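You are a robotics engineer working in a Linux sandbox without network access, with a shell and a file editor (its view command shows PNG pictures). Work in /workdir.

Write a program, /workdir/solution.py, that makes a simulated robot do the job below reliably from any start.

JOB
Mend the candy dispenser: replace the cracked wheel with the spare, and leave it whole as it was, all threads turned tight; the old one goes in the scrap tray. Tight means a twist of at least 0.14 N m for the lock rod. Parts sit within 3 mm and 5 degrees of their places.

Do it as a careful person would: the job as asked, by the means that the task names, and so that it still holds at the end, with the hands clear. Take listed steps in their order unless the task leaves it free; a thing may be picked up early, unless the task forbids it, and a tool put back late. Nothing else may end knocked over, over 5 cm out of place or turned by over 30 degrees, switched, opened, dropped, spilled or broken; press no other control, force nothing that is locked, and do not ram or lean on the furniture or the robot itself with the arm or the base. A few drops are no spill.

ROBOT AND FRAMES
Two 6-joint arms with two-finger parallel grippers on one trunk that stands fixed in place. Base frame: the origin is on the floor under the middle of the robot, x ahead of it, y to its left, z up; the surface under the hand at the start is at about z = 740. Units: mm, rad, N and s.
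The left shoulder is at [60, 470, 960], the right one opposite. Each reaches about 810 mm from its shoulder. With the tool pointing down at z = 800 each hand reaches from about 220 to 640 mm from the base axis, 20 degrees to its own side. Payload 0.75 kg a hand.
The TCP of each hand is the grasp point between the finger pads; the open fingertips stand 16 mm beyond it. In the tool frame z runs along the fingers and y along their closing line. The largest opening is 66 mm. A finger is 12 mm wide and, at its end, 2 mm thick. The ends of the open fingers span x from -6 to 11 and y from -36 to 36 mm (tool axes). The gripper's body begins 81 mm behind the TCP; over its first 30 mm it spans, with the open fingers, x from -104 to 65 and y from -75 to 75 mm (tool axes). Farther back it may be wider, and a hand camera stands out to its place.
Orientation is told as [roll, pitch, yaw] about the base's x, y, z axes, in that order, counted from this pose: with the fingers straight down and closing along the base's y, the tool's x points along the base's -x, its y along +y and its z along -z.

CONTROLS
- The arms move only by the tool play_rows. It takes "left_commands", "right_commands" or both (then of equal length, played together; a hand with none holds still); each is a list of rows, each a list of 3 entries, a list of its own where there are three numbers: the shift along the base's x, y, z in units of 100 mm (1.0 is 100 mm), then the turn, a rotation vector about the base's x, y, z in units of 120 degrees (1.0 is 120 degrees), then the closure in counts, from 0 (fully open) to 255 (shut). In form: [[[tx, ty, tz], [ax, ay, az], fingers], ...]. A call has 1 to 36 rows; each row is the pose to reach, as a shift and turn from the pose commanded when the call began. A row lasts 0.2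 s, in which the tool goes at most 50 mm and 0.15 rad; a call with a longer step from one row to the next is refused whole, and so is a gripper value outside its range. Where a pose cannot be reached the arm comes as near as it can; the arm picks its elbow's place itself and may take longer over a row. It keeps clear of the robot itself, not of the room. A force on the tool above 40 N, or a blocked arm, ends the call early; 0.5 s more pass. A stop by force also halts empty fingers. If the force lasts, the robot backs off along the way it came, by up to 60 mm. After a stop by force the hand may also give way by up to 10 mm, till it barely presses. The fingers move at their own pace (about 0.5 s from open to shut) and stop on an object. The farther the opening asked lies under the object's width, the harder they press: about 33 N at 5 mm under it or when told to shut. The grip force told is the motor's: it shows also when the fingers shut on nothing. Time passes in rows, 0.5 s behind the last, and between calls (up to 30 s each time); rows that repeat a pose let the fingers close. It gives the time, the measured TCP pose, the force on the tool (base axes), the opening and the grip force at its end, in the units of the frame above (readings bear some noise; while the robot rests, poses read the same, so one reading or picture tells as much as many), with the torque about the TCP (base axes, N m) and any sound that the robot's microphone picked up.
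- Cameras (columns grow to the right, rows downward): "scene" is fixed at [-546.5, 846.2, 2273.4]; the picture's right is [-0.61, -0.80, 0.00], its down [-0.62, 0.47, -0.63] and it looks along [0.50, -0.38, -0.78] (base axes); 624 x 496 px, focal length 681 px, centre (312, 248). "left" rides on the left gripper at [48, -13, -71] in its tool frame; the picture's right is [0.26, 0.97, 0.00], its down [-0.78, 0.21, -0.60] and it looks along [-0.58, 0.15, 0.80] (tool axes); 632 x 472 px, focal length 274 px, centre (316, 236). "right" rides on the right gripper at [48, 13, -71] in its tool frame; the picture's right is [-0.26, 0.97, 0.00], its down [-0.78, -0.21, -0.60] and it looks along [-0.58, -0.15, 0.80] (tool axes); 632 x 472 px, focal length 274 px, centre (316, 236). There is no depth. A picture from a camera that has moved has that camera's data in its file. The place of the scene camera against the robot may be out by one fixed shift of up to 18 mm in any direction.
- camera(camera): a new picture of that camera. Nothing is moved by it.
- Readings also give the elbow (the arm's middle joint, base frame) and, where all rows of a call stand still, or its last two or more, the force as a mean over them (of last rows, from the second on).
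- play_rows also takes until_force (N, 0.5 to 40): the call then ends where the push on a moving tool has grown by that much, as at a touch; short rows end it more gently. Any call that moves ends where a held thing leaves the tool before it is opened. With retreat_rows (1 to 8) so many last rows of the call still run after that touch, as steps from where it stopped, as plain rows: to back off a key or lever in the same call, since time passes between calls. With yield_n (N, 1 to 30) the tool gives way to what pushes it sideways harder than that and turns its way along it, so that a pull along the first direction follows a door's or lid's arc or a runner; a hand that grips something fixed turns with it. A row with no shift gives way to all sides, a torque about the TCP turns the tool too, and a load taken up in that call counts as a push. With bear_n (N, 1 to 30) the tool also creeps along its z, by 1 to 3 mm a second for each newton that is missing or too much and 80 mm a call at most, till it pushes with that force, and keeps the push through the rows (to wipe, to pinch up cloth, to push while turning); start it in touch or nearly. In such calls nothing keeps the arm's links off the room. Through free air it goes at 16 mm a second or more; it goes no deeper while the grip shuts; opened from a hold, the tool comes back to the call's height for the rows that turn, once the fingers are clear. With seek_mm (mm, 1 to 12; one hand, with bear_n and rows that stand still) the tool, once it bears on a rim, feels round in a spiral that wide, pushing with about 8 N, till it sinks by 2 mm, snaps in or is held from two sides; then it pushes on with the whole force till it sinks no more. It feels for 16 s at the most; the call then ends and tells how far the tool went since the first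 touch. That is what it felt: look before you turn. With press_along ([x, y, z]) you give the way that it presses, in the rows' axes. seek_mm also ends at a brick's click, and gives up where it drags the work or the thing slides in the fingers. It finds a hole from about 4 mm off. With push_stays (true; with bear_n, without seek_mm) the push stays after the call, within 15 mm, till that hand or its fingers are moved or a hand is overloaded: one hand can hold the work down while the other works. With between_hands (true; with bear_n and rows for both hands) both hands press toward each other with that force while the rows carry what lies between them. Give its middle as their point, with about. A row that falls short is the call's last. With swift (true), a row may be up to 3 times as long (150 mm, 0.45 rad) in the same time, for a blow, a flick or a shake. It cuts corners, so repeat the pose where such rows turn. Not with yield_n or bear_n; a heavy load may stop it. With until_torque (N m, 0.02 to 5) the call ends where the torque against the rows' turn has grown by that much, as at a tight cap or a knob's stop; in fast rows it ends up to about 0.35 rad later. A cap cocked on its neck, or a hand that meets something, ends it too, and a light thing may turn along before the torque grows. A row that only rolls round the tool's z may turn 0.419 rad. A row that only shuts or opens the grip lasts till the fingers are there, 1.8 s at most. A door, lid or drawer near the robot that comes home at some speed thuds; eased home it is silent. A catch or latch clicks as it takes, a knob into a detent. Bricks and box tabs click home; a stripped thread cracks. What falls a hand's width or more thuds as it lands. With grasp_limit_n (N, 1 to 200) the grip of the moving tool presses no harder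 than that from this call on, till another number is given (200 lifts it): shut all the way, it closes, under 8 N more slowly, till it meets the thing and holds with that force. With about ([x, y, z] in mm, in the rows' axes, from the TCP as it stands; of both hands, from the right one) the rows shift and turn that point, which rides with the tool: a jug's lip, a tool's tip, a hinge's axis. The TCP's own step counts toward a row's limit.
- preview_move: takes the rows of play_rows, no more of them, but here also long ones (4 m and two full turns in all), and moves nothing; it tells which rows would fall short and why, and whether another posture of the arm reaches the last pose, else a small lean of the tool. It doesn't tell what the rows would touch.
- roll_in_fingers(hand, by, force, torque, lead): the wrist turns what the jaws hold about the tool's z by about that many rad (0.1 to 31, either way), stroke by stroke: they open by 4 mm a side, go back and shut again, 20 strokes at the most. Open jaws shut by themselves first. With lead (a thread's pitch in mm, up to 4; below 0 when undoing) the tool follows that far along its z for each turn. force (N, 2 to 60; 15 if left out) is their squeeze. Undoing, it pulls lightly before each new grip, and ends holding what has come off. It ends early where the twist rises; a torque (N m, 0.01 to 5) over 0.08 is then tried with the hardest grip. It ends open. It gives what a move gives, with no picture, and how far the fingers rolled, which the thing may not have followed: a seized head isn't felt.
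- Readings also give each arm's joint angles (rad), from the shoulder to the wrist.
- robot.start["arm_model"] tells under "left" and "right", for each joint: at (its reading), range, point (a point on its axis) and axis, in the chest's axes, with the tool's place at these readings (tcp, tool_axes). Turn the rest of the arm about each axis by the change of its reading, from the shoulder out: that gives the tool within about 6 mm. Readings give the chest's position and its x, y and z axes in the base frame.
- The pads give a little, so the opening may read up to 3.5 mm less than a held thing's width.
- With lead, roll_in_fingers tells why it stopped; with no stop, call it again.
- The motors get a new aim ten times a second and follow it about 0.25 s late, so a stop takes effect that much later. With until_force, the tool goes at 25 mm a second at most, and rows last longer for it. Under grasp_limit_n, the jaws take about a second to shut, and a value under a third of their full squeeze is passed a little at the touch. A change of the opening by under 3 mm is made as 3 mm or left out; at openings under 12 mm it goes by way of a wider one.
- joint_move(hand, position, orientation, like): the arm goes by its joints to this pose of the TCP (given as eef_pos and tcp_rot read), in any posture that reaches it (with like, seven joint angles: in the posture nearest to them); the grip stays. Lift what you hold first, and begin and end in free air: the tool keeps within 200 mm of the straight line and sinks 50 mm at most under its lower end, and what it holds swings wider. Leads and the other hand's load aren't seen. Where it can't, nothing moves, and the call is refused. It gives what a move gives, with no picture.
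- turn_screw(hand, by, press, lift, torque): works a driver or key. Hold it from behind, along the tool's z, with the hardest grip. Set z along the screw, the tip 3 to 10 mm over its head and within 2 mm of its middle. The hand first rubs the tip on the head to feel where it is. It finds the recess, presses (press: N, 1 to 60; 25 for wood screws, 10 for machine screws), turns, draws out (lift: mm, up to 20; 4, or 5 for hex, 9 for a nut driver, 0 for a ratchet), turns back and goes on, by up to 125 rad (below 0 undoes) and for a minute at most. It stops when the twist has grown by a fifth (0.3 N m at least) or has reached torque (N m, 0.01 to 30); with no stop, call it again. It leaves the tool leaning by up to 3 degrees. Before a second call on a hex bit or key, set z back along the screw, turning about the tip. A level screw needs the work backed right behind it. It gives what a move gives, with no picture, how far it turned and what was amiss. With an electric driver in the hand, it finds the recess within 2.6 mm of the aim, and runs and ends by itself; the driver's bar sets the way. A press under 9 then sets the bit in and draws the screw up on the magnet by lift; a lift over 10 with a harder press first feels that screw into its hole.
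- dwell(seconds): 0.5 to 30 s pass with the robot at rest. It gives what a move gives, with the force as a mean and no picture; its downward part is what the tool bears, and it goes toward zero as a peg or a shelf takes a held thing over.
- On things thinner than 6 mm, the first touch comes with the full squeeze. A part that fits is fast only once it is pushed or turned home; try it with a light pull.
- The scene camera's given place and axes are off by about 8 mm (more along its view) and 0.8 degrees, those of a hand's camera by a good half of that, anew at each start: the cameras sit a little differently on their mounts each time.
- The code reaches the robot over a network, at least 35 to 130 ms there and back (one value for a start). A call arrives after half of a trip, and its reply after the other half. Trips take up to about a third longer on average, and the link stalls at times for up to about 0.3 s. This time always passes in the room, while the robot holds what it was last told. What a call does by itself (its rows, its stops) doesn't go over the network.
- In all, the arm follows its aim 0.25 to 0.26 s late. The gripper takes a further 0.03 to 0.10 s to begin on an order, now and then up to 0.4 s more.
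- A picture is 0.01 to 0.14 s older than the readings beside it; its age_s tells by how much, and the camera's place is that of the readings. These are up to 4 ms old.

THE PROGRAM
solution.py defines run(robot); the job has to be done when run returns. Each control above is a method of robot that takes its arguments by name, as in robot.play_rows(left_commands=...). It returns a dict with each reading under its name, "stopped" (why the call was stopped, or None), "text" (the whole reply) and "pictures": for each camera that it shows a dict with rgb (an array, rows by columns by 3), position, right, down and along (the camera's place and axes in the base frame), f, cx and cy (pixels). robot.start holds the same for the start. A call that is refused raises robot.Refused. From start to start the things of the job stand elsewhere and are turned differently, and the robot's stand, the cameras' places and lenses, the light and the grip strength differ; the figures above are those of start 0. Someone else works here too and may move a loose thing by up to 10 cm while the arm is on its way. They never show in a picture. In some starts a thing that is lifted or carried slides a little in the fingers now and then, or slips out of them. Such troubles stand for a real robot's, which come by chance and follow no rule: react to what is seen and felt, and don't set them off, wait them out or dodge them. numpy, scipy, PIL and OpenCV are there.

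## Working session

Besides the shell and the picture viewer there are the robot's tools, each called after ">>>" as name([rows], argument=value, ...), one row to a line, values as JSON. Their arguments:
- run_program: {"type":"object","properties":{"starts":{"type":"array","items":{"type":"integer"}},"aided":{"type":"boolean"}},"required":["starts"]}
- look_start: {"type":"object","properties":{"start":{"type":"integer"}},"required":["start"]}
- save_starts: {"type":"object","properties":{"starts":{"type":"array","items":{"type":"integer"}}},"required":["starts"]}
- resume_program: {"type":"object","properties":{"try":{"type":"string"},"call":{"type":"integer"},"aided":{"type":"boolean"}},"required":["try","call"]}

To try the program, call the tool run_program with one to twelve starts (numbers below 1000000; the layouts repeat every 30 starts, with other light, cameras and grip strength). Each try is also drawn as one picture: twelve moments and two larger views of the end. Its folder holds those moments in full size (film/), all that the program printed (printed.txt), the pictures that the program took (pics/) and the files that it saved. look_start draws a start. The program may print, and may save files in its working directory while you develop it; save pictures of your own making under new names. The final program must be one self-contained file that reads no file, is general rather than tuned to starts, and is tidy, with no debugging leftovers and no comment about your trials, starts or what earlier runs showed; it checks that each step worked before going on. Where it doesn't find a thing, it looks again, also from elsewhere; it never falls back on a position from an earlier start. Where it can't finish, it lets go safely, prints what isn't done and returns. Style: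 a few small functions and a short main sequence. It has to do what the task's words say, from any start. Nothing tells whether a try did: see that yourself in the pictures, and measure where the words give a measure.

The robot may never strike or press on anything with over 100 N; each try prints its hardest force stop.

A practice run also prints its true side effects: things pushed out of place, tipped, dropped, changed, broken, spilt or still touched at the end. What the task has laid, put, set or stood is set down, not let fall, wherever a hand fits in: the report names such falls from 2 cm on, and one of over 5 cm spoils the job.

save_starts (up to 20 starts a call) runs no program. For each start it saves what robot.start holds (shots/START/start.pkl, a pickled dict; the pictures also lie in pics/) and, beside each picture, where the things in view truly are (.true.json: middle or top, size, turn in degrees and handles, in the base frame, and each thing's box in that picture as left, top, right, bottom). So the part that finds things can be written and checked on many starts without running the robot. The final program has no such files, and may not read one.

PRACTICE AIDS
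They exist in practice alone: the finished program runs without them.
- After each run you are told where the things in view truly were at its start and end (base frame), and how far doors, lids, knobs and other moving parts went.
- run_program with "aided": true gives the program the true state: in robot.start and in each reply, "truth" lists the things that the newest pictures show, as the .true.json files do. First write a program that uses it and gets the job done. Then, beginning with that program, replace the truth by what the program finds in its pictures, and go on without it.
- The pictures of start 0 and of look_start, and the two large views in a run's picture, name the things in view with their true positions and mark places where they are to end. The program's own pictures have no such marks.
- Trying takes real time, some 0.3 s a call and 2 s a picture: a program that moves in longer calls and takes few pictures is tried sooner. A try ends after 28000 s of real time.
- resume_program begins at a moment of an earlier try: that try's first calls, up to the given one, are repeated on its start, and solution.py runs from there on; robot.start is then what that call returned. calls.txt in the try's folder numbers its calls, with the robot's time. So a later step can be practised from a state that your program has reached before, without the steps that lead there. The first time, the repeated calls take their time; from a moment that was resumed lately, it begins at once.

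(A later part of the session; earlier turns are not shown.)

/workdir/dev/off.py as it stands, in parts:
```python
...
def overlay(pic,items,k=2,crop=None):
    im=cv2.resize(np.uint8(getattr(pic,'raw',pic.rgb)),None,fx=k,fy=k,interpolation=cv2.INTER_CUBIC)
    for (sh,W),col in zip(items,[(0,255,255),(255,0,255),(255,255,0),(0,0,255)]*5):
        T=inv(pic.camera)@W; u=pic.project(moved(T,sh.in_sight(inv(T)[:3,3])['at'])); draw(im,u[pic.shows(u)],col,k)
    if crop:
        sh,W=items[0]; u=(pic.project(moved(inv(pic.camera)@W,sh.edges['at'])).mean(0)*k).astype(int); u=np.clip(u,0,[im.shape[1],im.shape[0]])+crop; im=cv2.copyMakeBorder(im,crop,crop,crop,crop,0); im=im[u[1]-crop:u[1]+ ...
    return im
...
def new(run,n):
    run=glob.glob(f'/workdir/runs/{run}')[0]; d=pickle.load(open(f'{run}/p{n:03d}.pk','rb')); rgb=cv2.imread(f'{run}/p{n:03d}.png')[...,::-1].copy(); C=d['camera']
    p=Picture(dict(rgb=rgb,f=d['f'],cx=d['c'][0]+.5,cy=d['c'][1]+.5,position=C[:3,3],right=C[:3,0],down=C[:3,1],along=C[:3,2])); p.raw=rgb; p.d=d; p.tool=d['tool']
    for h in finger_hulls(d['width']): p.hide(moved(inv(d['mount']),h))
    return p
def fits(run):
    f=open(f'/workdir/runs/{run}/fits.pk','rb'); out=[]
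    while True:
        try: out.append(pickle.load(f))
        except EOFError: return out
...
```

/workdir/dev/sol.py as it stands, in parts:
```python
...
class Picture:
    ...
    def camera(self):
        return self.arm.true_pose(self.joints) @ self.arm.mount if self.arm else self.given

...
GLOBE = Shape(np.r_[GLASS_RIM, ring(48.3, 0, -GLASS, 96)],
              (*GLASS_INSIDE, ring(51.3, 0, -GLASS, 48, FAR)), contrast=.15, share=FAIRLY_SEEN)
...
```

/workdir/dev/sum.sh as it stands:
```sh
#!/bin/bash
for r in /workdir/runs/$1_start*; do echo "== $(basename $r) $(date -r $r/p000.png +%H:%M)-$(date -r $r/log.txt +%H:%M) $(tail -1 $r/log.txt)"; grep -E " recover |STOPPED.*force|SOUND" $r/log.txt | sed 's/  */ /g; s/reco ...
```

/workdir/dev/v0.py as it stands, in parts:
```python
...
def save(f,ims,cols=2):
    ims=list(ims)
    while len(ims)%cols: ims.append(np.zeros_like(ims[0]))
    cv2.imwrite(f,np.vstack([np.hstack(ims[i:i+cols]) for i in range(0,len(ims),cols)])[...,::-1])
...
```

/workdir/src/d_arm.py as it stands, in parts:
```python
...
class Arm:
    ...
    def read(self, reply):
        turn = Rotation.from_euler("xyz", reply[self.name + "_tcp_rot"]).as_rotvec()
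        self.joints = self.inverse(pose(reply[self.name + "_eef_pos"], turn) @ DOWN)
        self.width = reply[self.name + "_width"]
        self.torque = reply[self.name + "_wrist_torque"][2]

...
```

>>> run_program(starts=[102,103,104,105,106,107,108,109,110,111,112,113])

```text
start 102: the program ran to its end; ended at 781 s after 440 calls; force stops 0; side effects: none; picture: runs/059_start102/film.png
truly, at the start (base frame, mm): candy dispenser base middle [415.0, 334.0, 802.0], turned -40.0 degrees; spare middle [451.0, 80.0, 751.0], turned -4.0 degrees; brush disc middle [422.0, 342.0, 843.0], turned -40.0 degrees; candy dispenser globe middle [422.0, 342.0, 876.0], turned -40.0 degrees; candy dispenser lid middle [422.0, 342.0, 926.0], turned -40.0 degrees; lock rod middle [422.0, 342.0, 908.0], turned -40.0 degrees; cracked wheel middle [422.0, 342.0, 821.0], turned -40.0 degrees; scrap tray top [473.0, -121.0, 744.0], turned -114.0 degrees
truly, at the end (base frame, mm): candy dispenser base middle [415.0, 334.0, 802.0], turned -40.0 degrees; brush disc middle [422.0, 342.0, 843.0], turned -42.0 degrees; candy dispenser globe middle [422.0, 342.0, 876.0], turned -34.0 degrees; candy dispenser lid middle [422.0, 343.0, 926.0], turned -40.0 degrees; lock rod middle [422.0, 342.0, 908.0], turned 47.0 degrees; cracked wheel middle [475.0, -122.0, 755.0], turned -115.0 degrees; scrap tray top [473.0, -121.0, 744.0], turned -114.0 degrees

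start 103: the program ran to its end; ended at 921 s after 480 calls; force stops 0; side effects: none; picture: runs/059_start103/film.png
truly, at the start (base frame, mm): candy dispenser base middle [327.0, 176.0, 802.0], turned -98.0 degrees; spare middle [310.0, -113.0, 751.0], turned -127.0 degrees; brush disc middle [338.0, 174.0, 843.0], turned -98.0 degrees; candy dispenser globe middle [338.0, 174.0, 876.0], turned -98.0 degrees; candy dispenser lid middle [338.0, 174.0, 926.0], turned -98.0 degrees; lock rod middle [338.0, 174.0, 908.0], turned -98.0 degrees; cracked wheel middle [338.0, 174.0, 821.0], turned -98.0 degrees; scrap tray top [478.0, -278.0, 744.0], turned -61.0 degrees; scrap tray middle [478.0, -278.0, 753.0], turned -61.0 degrees
truly, at the end (base frame, mm): candy dispenser base middle [327.0, 176.0, 802.0], turned -99.0 degrees; brush disc middle [337.0, 174.0, 843.0], turned -99.0 degrees; candy dispenser globe middle [337.0, 173.0, 876.0], turned -101.0 degrees; candy dispenser lid middle [337.0, 174.0, 926.0], turned -92.0 degrees; lock rod middle [337.0, 174.0, 908.0], turned 2.0 degrees; cracked wheel middle [480.0, -282.0, 755.0], turned -167.0 degrees; scrap tray top [478.0, -278.0, 744.0], turned -61.0 degrees; scrap tray middle [478.0, -278.0, 753.0], turned -61.0 degrees

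start 104: the program ran to its end; ended at 928 s after 509 calls; force stops 0; side effects: none; picture: runs/059_start104/film.png
truly, at the start (base frame, mm): candy dispenser base middle [292.0, 224.0, 802.0], turned -105.0 degrees; spare middle [369.0, 36.0, 751.0], turned -170.0 degrees; brush disc middle [302.0, 221.0, 843.0], turned -105.0 degrees; candy dispenser globe middle [302.0, 221.0, 876.0], turned -105.0 degrees; candy dispenser lid middle [302.0, 221.0, 926.0], turned -105.0 degrees; lock rod middle [302.0, 221.0, 908.0], turned -105.0 degrees; cracked wheel middle [302.0, 221.0, 821.0], turned -105.0 degrees; scrap tray top [451.0, -151.0, 744.0], turned -68.0 degrees; leaflet middle [625.0, 311.0, 873.0], turned -99.0 degrees; scrap tray middle [451.0, -151.0, 753.0], turned -68.0 degrees
truly, at the end (base frame, mm): candy dispenser base middle [292.0, 224.0, 802.0], turned -106.0 degrees; spare middle [303.0, 221.0, 821.0], turned -105.0 degrees; brush disc middle [303.0, 221.0, 843.0], turned -106.0 degrees; candy dispenser globe middle [303.0, 222.0, 876.0], turned -105.0 degrees; candy dispenser lid middle [303.0, 222.0, 926.0], turned -120.0 degrees; lock rod middle [302.0, 221.0, 908.0], turned 163.0 degrees; cracked wheel middle [452.0, -150.0, 755.0], turned 173.0 degrees; scrap tray top [451.0, -151.0, 744.0], turned -68.0 degrees

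start 105: the program ran to its end; ended at 809 s after 432 calls; force stops 0; side effects: none; picture: runs/059_start105/film.png
truly, at the start (base frame, mm): candy dispenser base middle [402.0, 141.0, 802.0], turned -137.0 degrees; spare middle [349.0, -34.0, 751.0], turned -126.0 degrees; brush disc middle [410.0, 133.0, 843.0], turned -137.0 degrees; candy dispenser globe middle [410.0, 133.0, 876.0], turned -137.0 degrees; candy dispenser lid middle [410.0, 133.0, 926.0], turned -137.0 degrees; lock rod middle [410.0, 133.0, 908.0], turned -137.0 degrees; cracked wheel middle [410.0, 133.0, 821.0], turned -137.0 degrees; scrap tray top [513.0, -219.0, 744.0], turned -81.0 degrees; scrap tray middle [513.0, -219.0, 753.0], turned -81.0 degrees
truly, at the end (base frame, mm): candy dispenser base middle [402.0, 141.0, 802.0], turned -136.0 degrees; spare middle [410.0, 133.0, 821.0], turned -137.0 degrees; brush disc middle [410.0, 133.0, 843.0], turned -136.0 degrees; candy dispenser globe middle [411.0, 133.0, 876.0], turned -140.0 degrees; candy dispenser lid middle [410.0, 133.0, 926.0], turned -136.0 degrees; lock rod middle [410.0, 133.0, 908.0], turned -96.0 degrees; cracked wheel middle [511.0, -221.0, 755.0], turned 176.0 degrees; scrap tray top [514.0, -219.0, 744.0], turned -81.0 degrees

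start 106: the program ran to its end; ended at 880 s after 461 calls; force stops 0; side effects: none; picture: runs/059_start106/film.png
truly, at the start (base frame, mm): candy dispenser base middle [383.0, 72.0, 802.0], turned -84.0 degrees; spare middle [222.0, 15.0, 751.0], turned -135.0 degrees; brush disc middle [394.0, 73.0, 843.0], turned -84.0 degrees; candy dispenser globe middle [394.0, 73.0, 876.0], turned -84.0 degrees; candy dispenser lid middle [394.0, 73.0, 926.0], turned -84.0 degrees; lock rod middle [394.0, 73.0, 908.0], turned -84.0 degrees; cracked wheel middle [394.0, 73.0, 821.0], turned -84.0 degrees; scrap tray top [352.0, -244.0, 744.0], turned -117.0 degrees; scrap tray middle [352.0, -244.0, 753.0], turned -117.0 degrees; leaflet middle [638.0, 120.0, 873.0], turned -80.0 degrees
truly, at the end (base frame, mm): candy dispenser base middle [390.0, 76.0, 802.0], turned -80.0 degrees; brush disc middle [401.0, 78.0, 843.0], turned -80.0 degrees; candy dispenser globe middle [400.0, 78.0, 876.0], turned -76.0 degrees; candy dispenser lid middle [400.0, 78.0, 926.0], turned -88.0 degrees; lock rod middle [401.0, 78.0, 908.0], turned 116.0 degrees; cracked wheel middle [353.0, -243.0, 755.0], turned -56.0 degrees; scrap tray top [352.0, -244.0, 744.0], turned -117.0 degrees; scrap tray middle [352.0, -244.0, 753.0], turned -117.0 degrees

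start 107: the program ran to its end; ended at 767 s after 433 calls; force stops 0; side effects: none; picture: runs/059_start107/film.png
truly, at the start (base frame, mm): candy dispenser base middle [427.0, 244.0, 802.0], turned -49.0 degrees; spare middle [385.0, 25.0, 751.0], turned -30.0 degrees; brush disc middle [435.0, 251.0, 843.0], turned -49.0 degrees; candy dispenser globe middle [435.0, 251.0, 876.0], turned -49.0 degrees; candy dispenser lid middle [435.0, 251.0, 926.0], turned -49.0 degrees; lock rod middle [435.0, 251.0, 908.0], turned -49.0 degrees; cracked wheel middle [435.0, 251.0, 821.0], turned -49.0 degrees; scrap tray top [490.0, -186.0, 744.0], turned -109.0 degrees; scrap tray middle [490.0, -186.0, 753.0], turned -109.0 degrees
truly, at the end (base frame, mm): candy dispenser base middle [427.0, 244.0, 802.0], turned -49.0 degrees; brush disc middle [436.0, 251.0, 843.0], turned -48.0 degrees; candy dispenser globe middle [436.0, 251.0, 876.0], turned -54.0 degrees; candy dispenser lid middle [436.0, 251.0, 926.0], turned -49.0 degrees; lock rod middle [435.0, 251.0, 908.0], turned 62.0 degrees; cracked wheel middle [486.0, -182.0, 755.0], turned -126.0 degrees; scrap tray top [490.0, -185.0, 744.0], turned -109.0 degrees

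start 108: the program ran to its end; ended at 808 s after 449 calls; force stops 0; side effects: none; picture: runs/059_start108/film.png
truly, at the start (base frame, mm): candy dispenser base middle [397.0, 108.0, 802.0], turned -86.0 degrees; spare middle [353.0, -45.0, 751.0], turned 72.0 degrees; brush disc middle [408.0, 108.0, 843.0], turned -86.0 degrees; candy dispenser globe middle [408.0, 108.0, 876.0], turned -86.0 degrees; candy dispenser lid middle [408.0, 108.0, 926.0], turned -86.0 degrees; lock rod middle [408.0, 108.0, 908.0], turned -86.0 degrees; scrap tray top [382.0, -209.0, 744.0], turned -85.0 degrees; scrap tray middle [382.0, -209.0, 753.0], turned -85.0 degrees
truly, at the end (base frame, mm): candy dispenser base middle [398.0, 111.0, 802.0], turned -86.0 degrees; brush disc middle [409.0, 112.0, 843.0], turned -86.0 degrees; candy dispenser globe middle [409.0, 111.0, 876.0], turned -81.0 degrees; candy dispenser lid middle [409.0, 111.0, 926.0], turned -92.0 degrees; lock rod middle [409.0, 111.0, 908.0], turned 17.0 degrees; cracked wheel middle [387.0, -208.0, 755.0], turned -174.0 degrees; scrap tray top [383.0, -210.0, 744.0], turned -85.0 degrees; scrap tray middle [383.0, -210.0, 753.0], turned -85.0 degrees

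start 109: the program ran to its end; ended at 839 s after 451 calls; force stops 0; side effects: none; picture: runs/059_start109/film.png
truly, at the start (base frame, mm): candy dispenser base middle [283.0, 243.0, 802.0], turned -110.0 degrees; spare middle [312.0, -77.0, 751.0], turned 62.0 degrees; brush disc middle [293.0, 240.0, 843.0], turned -110.0 degrees; candy dispenser globe middle [293.0, 240.0, 876.0], turned -110.0 degrees; candy dispenser lid middle [293.0, 240.0, 926.0], turned -110.0 degrees; lock rod middle [293.0, 240.0, 908.0], turned -110.0 degrees; scrap tray top [506.0, -98.0, 744.0], turned -107.0 degrees; leaflet middle [669.0, 479.0, 873.0], turned -111.0 degrees
truly, at the end (base frame, mm): candy dispenser base middle [284.0, 239.0, 802.0], turned -106.0 degrees; brush disc middle [294.0, 235.0, 843.0], turned -105.0 degrees; candy dispenser globe middle [294.0, 235.0, 876.0], turned -102.0 degrees; candy dispenser lid middle [295.0, 235.0, 926.0], turned -103.0 degrees; lock rod middle [294.0, 236.0, 908.0], turned 25.0 degrees; cracked wheel middle [507.0, -90.0, 755.0], turned 148.0 degrees; scrap tray top [506.0, -98.0, 744.0], turned -107.0 degrees

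start 110: the program ran to its end; ended at 816 s after 445 calls; force stops 0; side effects: none; picture: runs/059_start110/film.png
truly, at the start (base frame, mm): candy dispenser base middle [416.0, 195.0, 802.0], turned -83.0 degrees; spare middle [222.0, 53.0, 751.0], turned -68.0 degrees; brush disc middle [427.0, 196.0, 843.0], turned -83.0 degrees; candy dispenser globe middle [427.0, 196.0, 876.0], turned -83.0 degrees; candy dispenser lid middle [427.0, 196.0, 926.0], turned -83.0 degrees; lock rod middle [427.0, 196.0, 908.0], turned -83.0 degrees; scrap tray top [389.0, -181.0, 744.0], turned -120.0 degrees; scrap tray middle [389.0, -181.0, 753.0], turned -120.0 degrees; leaflet middle [668.0, 274.0, 873.0], turned -89.0 degrees
truly, at the end (base frame, mm): candy dispenser base middle [417.0, 196.0, 802.0], turned -81.0 degrees; brush disc middle [428.0, 197.0, 843.0], turned -81.0 degrees; candy dispenser globe middle [427.0, 196.0, 876.0], turned -80.0 degrees; candy dispenser lid middle [428.0, 197.0, 926.0], turned -84.0 degrees; lock rod middle [427.0, 197.0, 908.0], turned 4.0 degrees; cracked wheel middle [392.0, -179.0, 755.0], turned -107.0 degrees; scrap tray top [389.0, -181.0, 744.0], turned -120.0 degrees

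start 111: the program ran to its end; ended at 800 s after 457 calls; force stops 0; side effects: none; picture: runs/059_start111/film.png
truly, at the start (base frame, mm): candy dispenser base middle [324.0, 127.0, 802.0], turned -136.0 degrees; spare middle [262.0, -67.0, 751.0], turned -18.0 degrees; brush disc middle [331.0, 119.0, 843.0], turned -136.0 degrees; candy dispenser globe middle [331.0, 119.0, 876.0], turned -136.0 degrees; candy dispenser lid middle [331.0, 119.0, 926.0], turned -136.0 degrees; lock rod middle [331.0, 119.0, 908.0], turned -136.0 degrees; cracked wheel middle [331.0, 119.0, 821.0], turned -136.0 degrees; scrap tray top [498.0, -237.0, 744.0], turned -92.0 degrees; scrap tray middle [498.0, -237.0, 753.0], turned -92.0 degrees
truly, at the end (base frame, mm): candy dispenser base middle [324.0, 127.0, 802.0], turned -137.0 degrees; brush disc middle [331.0, 119.0, 843.0], turned -137.0 degrees; candy dispenser globe middle [332.0, 118.0, 876.0], turned -139.0 degrees; candy dispenser lid middle [331.0, 119.0, 926.0], turned -137.0 degrees; lock rod middle [331.0, 119.0, 908.0], turned -88.0 degrees; cracked wheel middle [502.0, -236.0, 755.0], turned -46.0 degrees; scrap tray top [498.0, -237.0, 744.0], turned -92.0 degrees

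start 112: the program ran to its end; ended at 897 s after 488 calls; force stops 0; side effects: none; picture: runs/059_start112/film.png
truly, at the start (base frame, mm): candy dispenser base middle [380.0, 223.0, 802.0], turned -103.0 degrees; spare middle [439.0, -4.0, 751.0], turned -2.0 degrees; brush disc middle [390.0, 220.0, 843.0], turned -103.0 degrees; candy dispenser globe middle [390.0, 220.0, 876.0], turned -103.0 degrees; candy dispenser lid middle [390.0, 220.0, 926.0], turned -103.0 degrees; lock rod middle [390.0, 220.0, 908.0], turned -103.0 degrees; cracked wheel middle [390.0, 220.0, 821.0], turned -103.0 degrees; scrap tray top [507.0, -166.0, 744.0], turned -123.0 degrees; scrap tray middle [507.0, -166.0, 753.0], turned -123.0 degrees
truly, at the end (base frame, mm): candy dispenser base middle [380.0, 223.0, 802.0], turned -103.0 degrees; brush disc middle [391.0, 220.0, 843.0], turned -103.0 degrees; candy dispenser globe middle [391.0, 220.0, 876.0], turned -102.0 degrees; candy dispenser lid middle [390.0, 220.0, 926.0], turned -104.0 degrees; lock rod middle [390.0, 220.0, 908.0], turned -4.0 degrees; cracked wheel middle [508.0, -166.0, 755.0], turned -153.0 degrees; scrap tray top [507.0, -166.0, 744.0], turned -123.0 degrees

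start 113: the program ran to its end; ended at 932 s after 502 calls; force stops 0; side effects: none; picture: runs/059_start113/film.png
truly, at the start (base frame, mm): candy dispenser base middle [364.0, 119.0, 802.0], turned -78.0 degrees; spare middle [304.0, -87.0, 751.0], turned -81.0 degrees; brush disc middle [374.0, 121.0, 843.0], turned -78.0 degrees; candy dispenser globe middle [374.0, 121.0, 876.0], turned -78.0 degrees; candy dispenser lid middle [374.0, 121.0, 926.0], turned -78.0 degrees; lock rod middle [374.0, 121.0, 908.0], turned -78.0 degrees; cracked wheel middle [374.0, 121.0, 821.0], turned -78.0 degrees; scrap tray top [391.0, -259.0, 744.0], turned -58.0 degrees; leaflet middle [662.0, 197.0, 873.0], turned -87.0 degrees; scrap tray middle [391.0, -259.0, 753.0], turned -58.0 degrees
truly, at the end (base frame, mm): candy dispenser base middle [364.0, 119.0, 802.0], turned -78.0 degrees; brush disc middle [375.0, 120.0, 843.0], turned -77.0 degrees; candy dispenser globe middle [375.0, 120.0, 876.0], turned -81.0 degrees; candy dispenser lid middle [375.0, 120.0, 926.0], turned -88.0 degrees; lock rod middle [374.0, 121.0, 908.0], turned -17.0 degrees; cracked wheel middle [393.0, -254.0, 755.0], turned -74.0 degrees; scrap tray top [391.0, -259.0, 744.0], turned -58.0 degrees; scrap tray middle [391.0, -259.0, 753.0], turned -58.0 degrees
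```

```bash
cd /workdir; dev/sum.sh 059 14 | grep -v '^$'
```

```text
== 059_start102 04:40-05:01 440  781.1  END cpu 29.030886261
== 059_start103 04:40-05:03 480  921.0  END cpu 32.383557556
241 523.6  6 (left hand): the held thing left the tool; the commanded ;258 555.7  7 (left hand): the held thing left the tool; the commanded ;
== 059_start104 04:40-05:05 509  927.6  END cpu 35.473552436999995
286 585.5 the lid does not sit right ;341 675.6 the lid does not sit right ;
== 059_start105 04:39-05:01 432  809.4  END cpu 29.908613508
== 059_start106 04:39-05:02 461  879.9  END cpu 33.915028059
194 421.5  6 (left hand): the held thing left the tool; the commanded ;315 667.4 the lid has slipped out ;
== 059_start107 04:40-05:00 433  767.5  END cpu 30.075401118
== 059_start108 04:40-05:03 449  808.4  END cpu 33.313252164
135 270.4  6 (left hand): the held thing left the tool; the commanded ;
== 059_start109 04:40-05:02 451  838.5  END cpu 30.797635802
194 405.1 the spare wheel is out of reach ;
== 059_start110 04:39-05:01 445  815.9  END cpu 34.611713334
153 313.6  7 (left hand): the held thing left the tool; the commanded ;
== 059_start111 04:40-05:02 457  800.2  END cpu 31.990723635000002
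== 059_start112 04:39-05:02 488  896.9  END cpu 35.451471473999995
194 402.5 the spare wheel is out of reach ;300 596.4 SOUND thud;300 596.4  5 (left hand): the held thing left the tool; the commanded ;320 638.9 SOUND thud, thud;320 638.9  8 (left hand): the held thing left the tool; the commanded ;
== 059_start113 04:40-05:04 502  932.2  END cpu 32.471481414
```

```bash
cd /workdir; cp -r src dev/src_059
```

```text
(no output)
```

>>> run_program(starts=[114,115,116,117,118,119,120,121,122,123,124,125])

```text
start 114: the program ran to its end; ended at 801 s after 425 calls; force stops 0; side effects: none; picture: runs/060_start114/film.png
truly, at the start (base frame, mm): candy dispenser base middle [379.0, 158.0, 802.0], turned -110.0 degrees; spare middle [289.0, -15.0, 751.0], turned 146.0 degrees; brush disc middle [389.0, 154.0, 843.0], turned -110.0 degrees; candy dispenser globe middle [389.0, 154.0, 876.0], turned -110.0 degrees; candy dispenser lid middle [389.0, 154.0, 926.0], turned -110.0 degrees; lock rod middle [389.0, 154.0, 908.0], turned -110.0 degrees; cracked wheel middle [389.0, 154.0, 821.0], turned -110.0 degrees; scrap tray top [489.0, -148.0, 744.0], turned -83.0 degrees; scrap tray middle [489.0, -148.0, 753.0], turned -83.0 degrees
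truly, at the end (base frame, mm): candy dispenser base middle [379.0, 158.0, 802.0], turned -110.0 degrees; brush disc middle [390.0, 154.0, 843.0], turned -110.0 degrees; candy dispenser globe middle [390.0, 154.0, 876.0], turned -105.0 degrees; candy dispenser lid middle [390.0, 154.0, 926.0], turned -111.0 degrees; lock rod middle [389.0, 154.0, 908.0], turned -19.0 degrees; cracked wheel middle [491.0, -147.0, 755.0], turned -166.0 degrees; scrap tray top [489.0, -148.0, 744.0], turned -83.0 degrees

start 115: the program ran to its end; ended at 780 s after 422 calls; force stops 0; side effects: none; picture: runs/060_start115/film.png
truly, at the start (base frame, mm): candy dispenser base middle [306.0, 240.0, 802.0], turned -13.0 degrees; spare middle [241.0, 58.0, 751.0], turned -100.0 degrees; brush disc middle [309.0, 250.0, 843.0], turned -13.0 degrees; candy dispenser globe middle [309.0, 250.0, 876.0], turned -13.0 degrees; candy dispenser lid middle [309.0, 250.0, 926.0], turned -13.0 degrees; lock rod middle [309.0, 250.0, 908.0], turned -13.0 degrees; cracked wheel middle [309.0, 250.0, 821.0], turned -13.0 degrees; scrap tray top [424.0, -99.0, 744.0], turned -73.0 degrees; leaflet middle [575.0, 496.0, 873.0], turned -108.0 degrees
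truly, at the end (base frame, mm): candy dispenser base middle [306.0, 241.0, 802.0], turned -13.0 degrees; spare middle [308.0, 251.0, 821.0], turned -13.0 degrees; brush disc middle [308.0, 251.0, 843.0], turned -12.0 degrees; candy dispenser globe middle [308.0, 251.0, 876.0], turned -11.0 degrees; candy dispenser lid middle [309.0, 251.0, 926.0], turned -11.0 degrees; lock rod middle [309.0, 251.0, 908.0], turned 83.0 degrees; cracked wheel middle [426.0, -99.0, 755.0], turned -74.0 degrees; scrap tray top [424.0, -99.0, 744.0], turned -73.0 degrees; leaflet middle [575.0, 496.0, 873.0], turned -108.0 degrees

start 116: the program ran to its end; ended at 771 s after 419 calls; force stops 0; side effects: none; picture: runs/060_start116/film.png
truly, at the start (base frame, mm): candy dispenser base middle [296.0, 297.0, 802.0], turned -78.0 degrees; spare middle [346.0, 139.0, 751.0], turned -25.0 degrees; brush disc middle [306.0, 300.0, 843.0], turned -78.0 degrees; candy dispenser globe middle [306.0, 300.0, 876.0], turned -78.0 degrees; candy dispenser lid middle [306.0, 300.0, 926.0], turned -78.0 degrees; lock rod middle [306.0, 300.0, 908.0], turned -78.0 degrees; scrap tray top [391.0, -93.0, 744.0], turned 41.0 degrees; leaflet middle [642.0, 486.0, 873.0], turned -70.0 degrees
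truly, at the end (base frame, mm): candy dispenser base middle [295.0, 298.0, 802.0], turned -78.0 degrees; brush disc middle [306.0, 300.0, 843.0], turned -78.0 degrees; candy dispenser globe middle [307.0, 300.0, 876.0], turned -80.0 degrees; candy dispenser lid middle [306.0, 300.0, 926.0], turned -76.0 degrees; lock rod middle [306.0, 300.0, 908.0], turned 10.0 degrees; cracked wheel middle [393.0, -94.0, 755.0], turned 177.0 degrees; scrap tray top [391.0, -93.0, 744.0], turned 41.0 degrees

start 117: the program ran to its end; ended at 861 s after 446 calls; force stops 0; side effects: none; picture: runs/060_start117/film.png
truly, at the start (base frame, mm): candy dispenser base middle [310.0, 103.0, 802.0], turned -116.0 degrees; spare middle [226.0, -101.0, 751.0], turned -113.0 degrees; brush disc middle [319.0, 98.0, 843.0], turned -116.0 degrees; candy dispenser globe middle [319.0, 98.0, 876.0], turned -116.0 degrees; candy dispenser lid middle [319.0, 98.0, 926.0], turned -116.0 degrees; lock rod middle [319.0, 98.0, 908.0], turned -116.0 degrees; cracked wheel middle [319.0, 98.0, 821.0], turned -116.0 degrees; scrap tray top [523.0, -147.0, 744.0], turned -122.0 degrees; scrap tray middle [523.0, -147.0, 753.0], turned -122.0 degrees
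truly, at the end (base frame, mm): candy dispenser base middle [312.0, 104.0, 802.0], turned -113.0 degrees; brush disc middle [322.0, 99.0, 843.0], turned -113.0 degrees; candy dispenser globe middle [322.0, 98.0, 876.0], turned -117.0 degrees; candy dispenser lid middle [321.0, 99.0, 926.0], turned -114.0 degrees; lock rod middle [322.0, 100.0, 908.0], turned -29.0 degrees; cracked wheel middle [524.0, -151.0, 755.0], turned -91.0 degrees; scrap tray top [524.0, -147.0, 744.0], turned -122.0 degrees

start 118: the program ran to its end; ended at 785 s after 455 calls; force stops 1, the hardest at 40 N; side effects: none; picture: runs/060_start118/film.png
truly, at the start (base frame, mm): candy dispenser base middle [434.0, 343.0, 802.0], turned -88.0 degrees; spare middle [384.0, -17.0, 751.0], turned -103.0 degrees; brush disc middle [444.0, 344.0, 843.0], turned -88.0 degrees; candy dispenser globe middle [444.0, 344.0, 876.0], turned -88.0 degrees; candy dispenser lid middle [444.0, 344.0, 926.0], turned -88.0 degrees; lock rod middle [444.0, 344.0, 908.0], turned -88.0 degrees; cracked wheel middle [444.0, 344.0, 821.0], turned -88.0 degrees; scrap tray top [538.0, -71.0, 744.0], turned -70.0 degrees
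truly, at the end (base frame, mm): candy dispenser base middle [433.0, 343.0, 802.0], turned -89.0 degrees; spare middle [444.0, 343.0, 821.0], turned -91.0 degrees; brush disc middle [444.0, 342.0, 843.0], turned -89.0 degrees; candy dispenser globe middle [444.0, 342.0, 876.0], turned -92.0 degrees; candy dispenser lid middle [444.0, 343.0, 926.0], turned -93.0 degrees; lock rod middle [444.0, 343.0, 908.0], turned 4.0 degrees; cracked wheel middle [541.0, -67.0, 755.0], turned -146.0 degrees; scrap tray top [538.0, -70.0, 744.0], turned -70.0 degrees

start 119: the program ran to its end; ended at 943 s after 485 calls; force stops 0; side effects: none; picture: runs/060_start119/film.png
truly, at the start (base frame, mm): candy dispenser base middle [327.0, 3.0, 802.0], turned -82.0 degrees; spare middle [339.0, -205.0, 751.0], turned -59.0 degrees; brush disc middle [337.0, 4.0, 843.0], turned -82.0 degrees; candy dispenser globe middle [337.0, 4.0, 876.0], turned -82.0 degrees; candy dispenser lid middle [337.0, 4.0, 926.0], turned -82.0 degrees; lock rod middle [337.0, 4.0, 908.0], turned -82.0 degrees; cracked wheel middle [337.0, 4.0, 821.0], turned -82.0 degrees; scrap tray top [525.0, -209.0, 744.0], turned -56.0 degrees; leaflet middle [603.0, 190.0, 873.0], turned -102.0 degrees; scrap tray middle [525.0, -209.0, 753.0], turned -56.0 degrees
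truly, at the end (base frame, mm): candy dispenser base middle [327.0, 3.0, 802.0], turned -82.0 degrees; spare middle [338.0, 4.0, 821.0], turned 159.0 degrees; brush disc middle [338.0, 4.0, 843.0], turned -81.0 degrees; candy dispenser globe middle [337.0, 4.0, 876.0], turned -79.0 degrees; candy dispenser lid middle [338.0, 5.0, 926.0], turned -80.0 degrees; lock rod middle [337.0, 4.0, 908.0], turned -167.0 degrees; cracked wheel middle [520.0, -210.0, 755.0], turned -41.0 degrees; scrap tray top [525.0, -209.0, 744.0], turned -56.0 degrees

start 120: the program ran to its end; ended at 883 s after 483 calls; force stops 1, the hardest at 40 N; side effects: none; picture: runs/060_start120/film.png
truly, at the start (base frame, mm): candy dispenser base middle [297.0, 203.0, 802.0], turned -29.0 degrees; spare middle [267.0, -77.0, 751.0], turned 164.0 degrees; brush disc middle [302.0, 212.0, 843.0], turned -29.0 degrees; candy dispenser globe middle [302.0, 212.0, 876.0], turned -29.0 degrees; candy dispenser lid middle [302.0, 212.0, 926.0], turned -29.0 degrees; lock rod middle [302.0, 212.0, 908.0], turned -29.0 degrees; cracked wheel middle [302.0, 212.0, 821.0], turned -29.0 degrees; scrap tray top [462.0, -177.0, 744.0], turned -106.0 degrees; scrap tray middle [462.0, -177.0, 753.0], turned -106.0 degrees
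truly, at the end (base frame, mm): candy dispenser base middle [297.0, 203.0, 802.0], turned -29.0 degrees; spare middle [302.0, 212.0, 821.0], turned 91.0 degrees; brush disc middle [302.0, 212.0, 843.0], turned -29.0 degrees; candy dispenser globe middle [302.0, 211.0, 876.0], turned -34.0 degrees; candy dispenser lid middle [302.0, 211.0, 926.0], turned -19.0 degrees; lock rod middle [302.0, 212.0, 908.0], turned 73.0 degrees; cracked wheel middle [460.0, -170.0, 755.0], turned -77.0 degrees; scrap tray top [462.0, -177.0, 744.0], turned -106.0 degrees; leaflet middle [561.0, 453.0, 873.0], turned -74.0 degrees

start 121: the program ran to its end; ended at 818 s after 423 calls; force stops 0; side effects: none; picture: runs/060_start121/film.png
truly, at the start (base frame, mm): candy dispenser base middle [477.0, 149.0, 802.0], turned -81.0 degrees; spare middle [289.0, -22.0, 751.0], turned 43.0 degrees; brush disc middle [487.0, 150.0, 843.0], turned -81.0 degrees; candy dispenser globe middle [487.0, 150.0, 876.0], turned -81.0 degrees; candy dispenser lid middle [487.0, 150.0, 926.0], turned -81.0 degrees; lock rod middle [487.0, 150.0, 908.0], turned -81.0 degrees; cracked wheel middle [487.0, 150.0, 821.0], turned -81.0 degrees; scrap tray top [565.0, -246.0, 744.0], turned -99.0 degrees
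truly, at the end (base frame, mm): candy dispenser base middle [477.0, 149.0, 802.0], turned -75.0 degrees; brush disc middle [487.0, 153.0, 843.0], turned -75.0 degrees; candy dispenser globe middle [487.0, 152.0, 876.0], turned -78.0 degrees; candy dispenser lid middle [487.0, 153.0, 926.0], turned -76.0 degrees; lock rod middle [487.0, 152.0, 908.0], turned 4.0 degrees; cracked wheel middle [564.0, -256.0, 755.0], turned -158.0 degrees; scrap tray top [565.0, -246.0, 744.0], turned -99.0 degrees

start 122: the program ran to its end; ended at 866 s after 459 calls; force stops 0; side effects: none; picture: runs/060_start122/film.png
truly, at the start (base frame, mm): candy dispenser base middle [410.0, 57.0, 802.0], turned -113.0 degrees; spare middle [365.0, -155.0, 751.0], turned -28.0 degrees; brush disc middle [420.0, 53.0, 843.0], turned -113.0 degrees; candy dispenser globe middle [420.0, 53.0, 876.0], turned -113.0 degrees; candy dispenser lid middle [420.0, 53.0, 926.0], turned -113.0 degrees; lock rod middle [420.0, 53.0, 908.0], turned -113.0 degrees; cracked wheel middle [420.0, 53.0, 821.0], turned -113.0 degrees; scrap tray top [457.0, -329.0, 744.0], turned -125.0 degrees; scrap tray middle [457.0, -329.0, 753.0], turned -125.0 degrees; leaflet middle [684.0, 213.0, 873.0], turned -107.0 degrees
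truly, at the end (base frame, mm): candy dispenser base middle [410.0, 57.0, 802.0], turned -113.0 degrees; brush disc middle [421.0, 53.0, 843.0], turned -113.0 degrees; candy dispenser globe middle [421.0, 52.0, 876.0], turned -111.0 degrees; candy dispenser lid middle [421.0, 53.0, 926.0], turned -113.0 degrees; lock rod middle [420.0, 53.0, 908.0], turned -27.0 degrees; cracked wheel middle [459.0, -327.0, 755.0], turned 176.0 degrees; scrap tray middle [457.0, -328.0, 753.0], turned -125.0 degrees

start 123: the program ran to its end; ended at 1003 s after 576 calls; force stops 0; side effects: none; picture: runs/060_start123/film.png
truly, at the start (base frame, mm): candy dispenser base middle [261.0, 113.0, 802.0], turned -143.0 degrees; spare middle [461.0, 97.0, 751.0], turned 143.0 degrees; brush disc middle [267.0, 105.0, 843.0], turned -143.0 degrees; candy dispenser globe middle [267.0, 105.0, 876.0], turned -143.0 degrees; candy dispenser lid middle [267.0, 105.0, 926.0], turned -143.0 degrees; lock rod middle [267.0, 105.0, 908.0], turned -143.0 degrees; cracked wheel middle [267.0, 105.0, 821.0], turned -143.0 degrees; scrap tray top [298.0, -206.0, 744.0], turned -79.0 degrees; scrap tray middle [298.0, -206.0, 753.0], turned -79.0 degrees; leaflet middle [721.0, 215.0, 873.0], turned -93.0 degrees
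truly, at the end (base frame, mm): candy dispenser base middle [260.0, 114.0, 802.0], turned -143.0 degrees; brush disc middle [267.0, 105.0, 843.0], turned -143.0 degrees; candy dispenser globe middle [267.0, 105.0, 876.0], turned -149.0 degrees; candy dispenser lid middle [267.0, 106.0, 926.0], turned -146.0 degrees; lock rod middle [267.0, 105.0, 908.0], turned -57.0 degrees; cracked wheel middle [294.0, -200.0, 755.0], turned -169.0 degrees; scrap tray top [298.0, -205.0, 744.0], turned -79.0 degrees; scrap tray middle [298.0, -205.0, 753.0], turned -79.0 degrees

start 124: the program ran to its end; ended at 745 s after 422 calls; force stops 0; side effects: none; picture: runs/060_start124/film.png
truly, at the start (base frame, mm): candy dispenser base middle [348.0, 181.0, 802.0], turned -70.0 degrees; spare middle [279.0, 16.0, 751.0], turned -80.0 degrees; brush disc middle [358.0, 185.0, 843.0], turned -70.0 degrees; candy dispenser globe middle [358.0, 185.0, 876.0], turned -70.0 degrees; candy dispenser lid middle [358.0, 185.0, 926.0], turned -70.0 degrees; lock rod middle [358.0, 185.0, 908.0], turned -70.0 degrees; cracked wheel middle [358.0, 185.0, 821.0], turned -70.0 degrees; scrap tray top [481.0, -207.0, 744.0], turned -64.0 degrees; scrap tray middle [481.0, -207.0, 753.0], turned -64.0 degrees
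truly, at the end (base frame, mm): candy dispenser base middle [348.0, 181.0, 802.0], turned -70.0 degrees; brush disc middle [358.0, 185.0, 843.0], turned -70.0 degrees; candy dispenser globe middle [358.0, 185.0, 876.0], turned -77.0 degrees; candy dispenser lid middle [358.0, 186.0, 926.0], turned -70.0 degrees; lock rod middle [358.0, 185.0, 908.0], turned 20.0 degrees; cracked wheel middle [482.0, -206.0, 755.0], turned -141.0 degrees; scrap tray top [481.0, -207.0, 744.0], turned -64.0 degrees

start 125: the program ran to its end; ended at 954 s after 520 calls; force stops 0; side effects: none; picture: runs/060_start125/film.png
truly, at the start (base frame, mm): candy dispenser base middle [459.0, 148.0, 802.0], turned -90.0 degrees; spare middle [437.0, -26.0, 751.0], turned -53.0 degrees; brush disc middle [470.0, 148.0, 843.0], turned -90.0 degrees; candy dispenser globe middle [470.0, 148.0, 876.0], turned -90.0 degrees; candy dispenser lid middle [470.0, 148.0, 926.0], turned -90.0 degrees; lock rod middle [470.0, 148.0, 908.0], turned -90.0 degrees; cracked wheel middle [470.0, 148.0, 821.0], turned -90.0 degrees; scrap tray top [531.0, -240.0, 744.0], turned -93.0 degrees; scrap tray middle [531.0, -240.0, 753.0], turned -93.0 degrees
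truly, at the end (base frame, mm): candy dispenser base middle [459.0, 149.0, 802.0], turned -90.0 degrees; brush disc middle [469.0, 149.0, 843.0], turned -90.0 degrees; candy dispenser globe middle [469.0, 149.0, 876.0], turned -96.0 degrees; candy dispenser lid middle [470.0, 149.0, 926.0], turned -88.0 degrees; lock rod middle [470.0, 149.0, 908.0], turned 79.0 degrees; cracked wheel middle [533.0, -238.0, 755.0], turned -124.0 degrees; scrap tray top [531.0, -240.0, 744.0], turned -93.0 degrees
```

```bash
cd /workdir; dev/sum.sh 060 14 | grep -v '^$'
```

```text
== 060_start114 05:07-05:27 425  800.8  END cpu 33.481831638
== 060_start115 05:06-05:26 422  779.6  END cpu 29.016835375
== 060_start116 05:07-05:27 419  771.3  END cpu 30.996776385
== 060_start117 05:06-05:28 446  861.0  END cpu 35.584301829
== 060_start118 05:07-05:27 455  784.6  END cpu 32.105190661
207 419.7 STOPPED  1 (left hand): the force on the tool passed its lim;
== 060_start119 05:07-05:30 485  942.6  END cpu 32.307691487
== 060_start120 05:06-05:28 483  882.5  END cpu 37.164215613
192 402.5 SOUND thud;192 402.5  11 (left hand): the held thing left the tool; the commanded;226 467.1 the spare wheel does not sit right ;240 487.9 STOPPED  1 (left hand): the force on the tool passed its lim;306 610.7 the lid has slipped out ;
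== 060_start121 05:06-05:26 423  817.6  END cpu 33.856254551999996
181 383.9  9 (right hand): the held thing left the tool; the commanded;
== 060_start122 05:06-05:28 459  866.0  END cpu 32.440916183
== 060_start123 05:06-05:32 576 1002.6  END cpu 38.444321971
309 607.2 the globe does not go in ;372 725.1 the lid does not sit right ;
== 060_start124 05:06-05:25 422  745.4  END cpu 31.200047394
== 060_start125 05:06-05:30 520  954.3  END cpu 37.662158703
297 611.5 SOUND thud;297 611.5  4 (left hand): the held thing left the tool; the commanded ;337 684.5 the lid does not sit right ;
```

```bash
cd /workdir; F='{k=$0; sub(/^ *[0-9]+ +[0-9.]+ +/,"",k); if(substr(k,1,12)!=p || k~/^go/) print $1,k; p=substr(k,1,12)}'; show(){ awk -v a=$2 -v b=$3 '($1>=a && $1<=b)' runs/060_start$1/log.txt | cut -c1-118 | grep -v " fit .*(0\.[0-5]\| PIC " | awk "$F"; echo; }; show 118 203 208; show 120 236 241; show 123 246 266
```

```text
203 go 5 [445.6 342.9 848.9][ 0.3 -0.1]y-13.4 miss [ 0.1 -0.   0.2] F5
204 go 4 [446.  342.7 839.5][ 0.2 -0.1]y-13.4 miss [ 0.5 -0.2 -0.3] F6
205 fit WHEEL_WHITE (0.79 [443.6 343.2 814.7][ 0.2 -0.3]y32.2) d [ 0. -0. -0.] c0.82
206 go 4 [446.4 342.9 835.1][ 0.5 -0.1]y-13.6 miss [ 0.9 -0.2  4.3] F19
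207 STOPPED stopped in row 1 (left hand): the force on the tool passed its limit at 40 N (the readings are fr
207 jaws 41.3 33.8 [446.4 341.3 834.6][ 0.7 -0.2]y-13.4 F5
208 go 5 [444.7 343.5 863.6][ 0.2 -0. ]y-13.5 miss [-1.3  2.1 -2.9] F9
208 locate  left spare wheel 

236 jaws 0 22.1 [294.1 208.9 835. ][ 0. -0.]y-33.5 F0
236 fetch -> [291.  210.1 810. ][0. 0.]y-29.5
237 go 3 [293.9 207.9 840.2][-0.3  0. ]y-29.6 miss [ 0.1 -0.6  0.1] F9
238 fit WHEEL_WHITE (0.79 [290.7 209.7 815.3][ 0.  -0.2]y-29.4) d [-0.5  0.1  0.1] c0.80
239 go 4 [294.8 207.9 834.8][-0.   0.1]y-29.6 miss [ 0.4 -0.5  3.8] F11
240 STOPPED stopped in row 1 (left hand): the force on the tool passed its limit at 40 N (the readings are fr
240 jaws 41.3 36.3 [295.1 209.  833.9][-0.3  0.2]y-29.5 F4
241 go 5 [293.9 209.6 864.4][-0.7  0.4]y-29.4 miss [-1.4  0.8 -1.5] F8
241 locate  left spare wheel 

246 fit DISC_BRIGHT (0.81 [271.1 105.2 836. ][0.2 0. ]y-142.4) d [0.5 0.2 2. ] c0.99
246 sits_home  brush disc 
246 sits_home -> True
246 put_back  globe 
246 locate  left dispenser 
247 go 6 [257.8 127.6 952.8][-0.1 -0.1]y-60.0 miss [-0.5  0.2  0.8] F7
248 fit DISC_BRIGHT (0.80 [270.9 105.5 835.8][0.2 0. ]y-141.9) d [-0.  -0.2  1.8] c0.99
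248 fetch  left globe <1> 
248 plan  left globe <1> 
248 plan -> ([47.6 16.5 89.5][ 0. -0.]y-67.5 [270.9 105.6 834. ][0. 0.]y0.5)
248 locate  left globe 
249 go 20 [298.7 424.1 902.2][-0.   0.1]y-11.3 miss [-0.6  1.3  0.2] F8
250 fit GLOBE (0.63 [322.4 417.7 740.7][-0.2  0.1]y30.4) d [-1.3 -0.5  0.7] c0.51
250 plan  left globe <1> 
250 plan -> ([47.6 16.5 89.5][ 0. -0.]y-67.5 [270.9 105.6 834. ][0. 0.]y0.5)
250 pick  left globe [47.6 16.5 89.5][ 0. -0.]y-67.5 
251 go 12 [355.5 455.6 859.9][-0.  -0.1]y-37.2 miss [ 1.2 -0.8 -0.6] F7
252 fit GLOBE (0.71 [322.7 417.6 740.3][0.2 0.5]y30.4) d [ 0.9 -0.3  0.3] c0.55
253 jaws 23.2 23.7 [355.7 455.6 859.1][ 0.2 -0.2]y-37.2 F3
254 go 6 [356.6 457.1 829.5][ 0.2 -0.1]y-37.3 miss [0.9 0.3 0.2] F7
255 jaws 0 2.2 [356.8 457.2 829.4][ 0.3 -0. ]y-37.3 F1
255 fetch -> [270.9 105.6 834. ][0. 0.]y0.5
255 line_up  left [270.9 105.6 834. ][0. 0.]y0.5 
256 go 29 [319.7 124.  950.5][0.6 0.2]y-67.4 miss [ 0.4  1.3 -1.2] F4
257 fit DISC_BRIGHT (0.82 [271.1 105.6 835.1][0.1 0.2]y-142.0) d [ 0.5 -0.5  1.1] c0.98
257 enter left [271.1 105.6 834. ][0. 0.]y0.4 10 
258 go 3 [320.2 122.9 951.6][0.6 0.2]y-67.4 miss [ 0.4  0.7 -0.1] F16
260 go 4 [319.4 122.9 937. ][0.6 0.1]y-67.4 miss [-0.4  0.6 -0.6] F7
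261 go 5 [320.8 121.8 933.9][ 1.2 -0.6]y-67.5 miss [ 1.  -0.4  9.3] F23
262 go 4 [320.1 121.7 951.2][0.7 0.1]y-67.5 miss [-0.9 -0.6 -0.5] F9
264 go 4 [321.  121.1 937.8][ 0.8 -0.1]y-67.4 miss [ 0.  -1.1  0.2] F6
265 go 3 [320.6 122.  951.5][0.7 0.1]y-67.4 miss [-0.2 -0.2 -1.2] F9
266 go 4 [320.9 122.2 938. ][0.7 0.2]y-67.4 miss [-0.1 -0.   0.4] F6
```

```bash
cd /workdir; awk '($1>=255 && $1<=335)' runs/060_start123/log.txt | grep -E "PIC|fit GLOBE|TROUBLE|jaws 0" | cut -c1-105 | awk 'NR<8 || NR>36' | head -24; cd dev; python3 - <<'E'
from off import *
import re
L=open('/workdir/runs/060_start123/log.txt').read(); n=int(re.search(r'\n257 .*PIC (\d+)',L)[1]); print(n)
F=[f for f in fits('060_start123') if f[0]==n and f[1]=='GLOBE']; p=new('060_start123',n)
save('/workdir/m.png',[np.uint8(p.raw),overlay(p,[(GLOBE,p.camera@F[0][2]),(GLOBE,p.camera@max(F,key=lambda f:f[4])[3])],k=1)],2)
E
```

```text
255  514.6     jaws 0 2.2 [356.8 457.2 829.4][ 0.3 -0. ]y-37.3 F1
257  522.0    PIC 50 left [319.7 124.  950.5][0.6 0.2]y-67.4 err [ 0.3 -0.8  1.3  0.8  1.6] -0.2
257  522.0     fit GLOBE (0.53 [274.7 107.9 856.8][-1.2  0.6]y0.3) d [ 3.8  0.4 -4. ] c0.07
257  522.0     fit GLOBE (0.41 [274.1 114.8 852.2][-1.8 -2.1]y0.3) d [-0.3 -1.1 -2.1] c0.22
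259  524.4    PIC 51 left [320.2 122.9 951.6][0.6 0.2]y-67.4 err [ 0.3 -0.8  1.3  0.8  1.6] -0.2
259  524.4     fit GLOBE (0.49 [275.  108.9 859. ][-1.1 -0.6]y0.3) d [ 3.6  2.5 -3. ] c-0.04
259  524.4     fit GLOBE (0.43 [278.  109.8 857.5][-4.9 -1.8]y0.1) d [ 3.1 -5.   2.1] c0.12
307  602.8     fit GLOBE (0.30 [257.  140.  866.5][ 10.3 -29.2]y3.9) d [-2.2 -3.4  2.4] c0.23
309  607.2    TROUBLE the globe does not go in
312  614.4    PIC 62 left [413.2 318.2 890. ][ 1.9 -0.4]y-37.1 err [ 0.3 -0.8  1.3  0.8  1.6] -0.2
312  614.4     fit GLOBE (0.72 [373.2 289.1 801.2][ 5.4 -5.3]y30.7) d [-6.5 10.   1.1] c0.44
320  630.3    PIC 63 left [260.  126.2 953.7][ 0.1 -0.2]y-59.8 err [ 0.3 -0.8  1.3  0.8  1.6] -0.2
322  635.1     PIC 64 left [358.3 292.6 902.3][ 0.1 -0.1]y-30.8 err [ 0.2 -0.3  1.3  0.5  1.2] 0.8
322  635.1      fit GLOBE (0.66 [378.6 280.7 740. ][-0.1 -0. ]y31.0) d [-1.   0.9 -0. ] c0.58
324  638.8     PIC 65 left [393.7 329.3 860.7][0.  0.1]y-13.6 err [ 0.2 -0.3  1.3  0.5  0.8] 0.9
324  638.8      fit GLOBE (0.67 [379.4 279.7 740. ][0.  0.4]y31.3) d [ 1.1 -1.1 -0. ] c0.56
327  644.1     jaws 0 2.2 [395.5 328.4 829.6][0.1 0.2]y-13.7 F1
329  650.3    PIC 66 left [309.2 140.9 952.2][0.5 0.4]y-44.1 err [ 0.2 -0.3  1.3  0.5  0.8] 0.9
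329  650.3     fit GLOBE (0.59 [273.3 109.6 861.4][-0.7 -0.4]y0.9) d [ 2.1  2.  -0.8] c0.18
329  650.3     fit GLOBE (0.40 [272.  114.9 848. ][ 0.7 -5. ]y1.0) d [ 0.8 -1.9  1.3] c0.17
331  652.7    PIC 67 left [308.9 139.  952.3][0.9 0.4]y-44.2 err [ 0.2 -0.3  1.3  0.5  0.8] 0.9
331  652.7     fit GLOBE (0.53 [273.5 107.7 861.1][-1.1 -0.4]y0.8) d [ 2.1  1.9 -1. ] c0.19
331  652.7     fit GLOBE (0.53 [273.6 107.7 861.1][-1.1 -0.4]y0.8) d [-0.1 -0.3  0.9] c0.19
50
```

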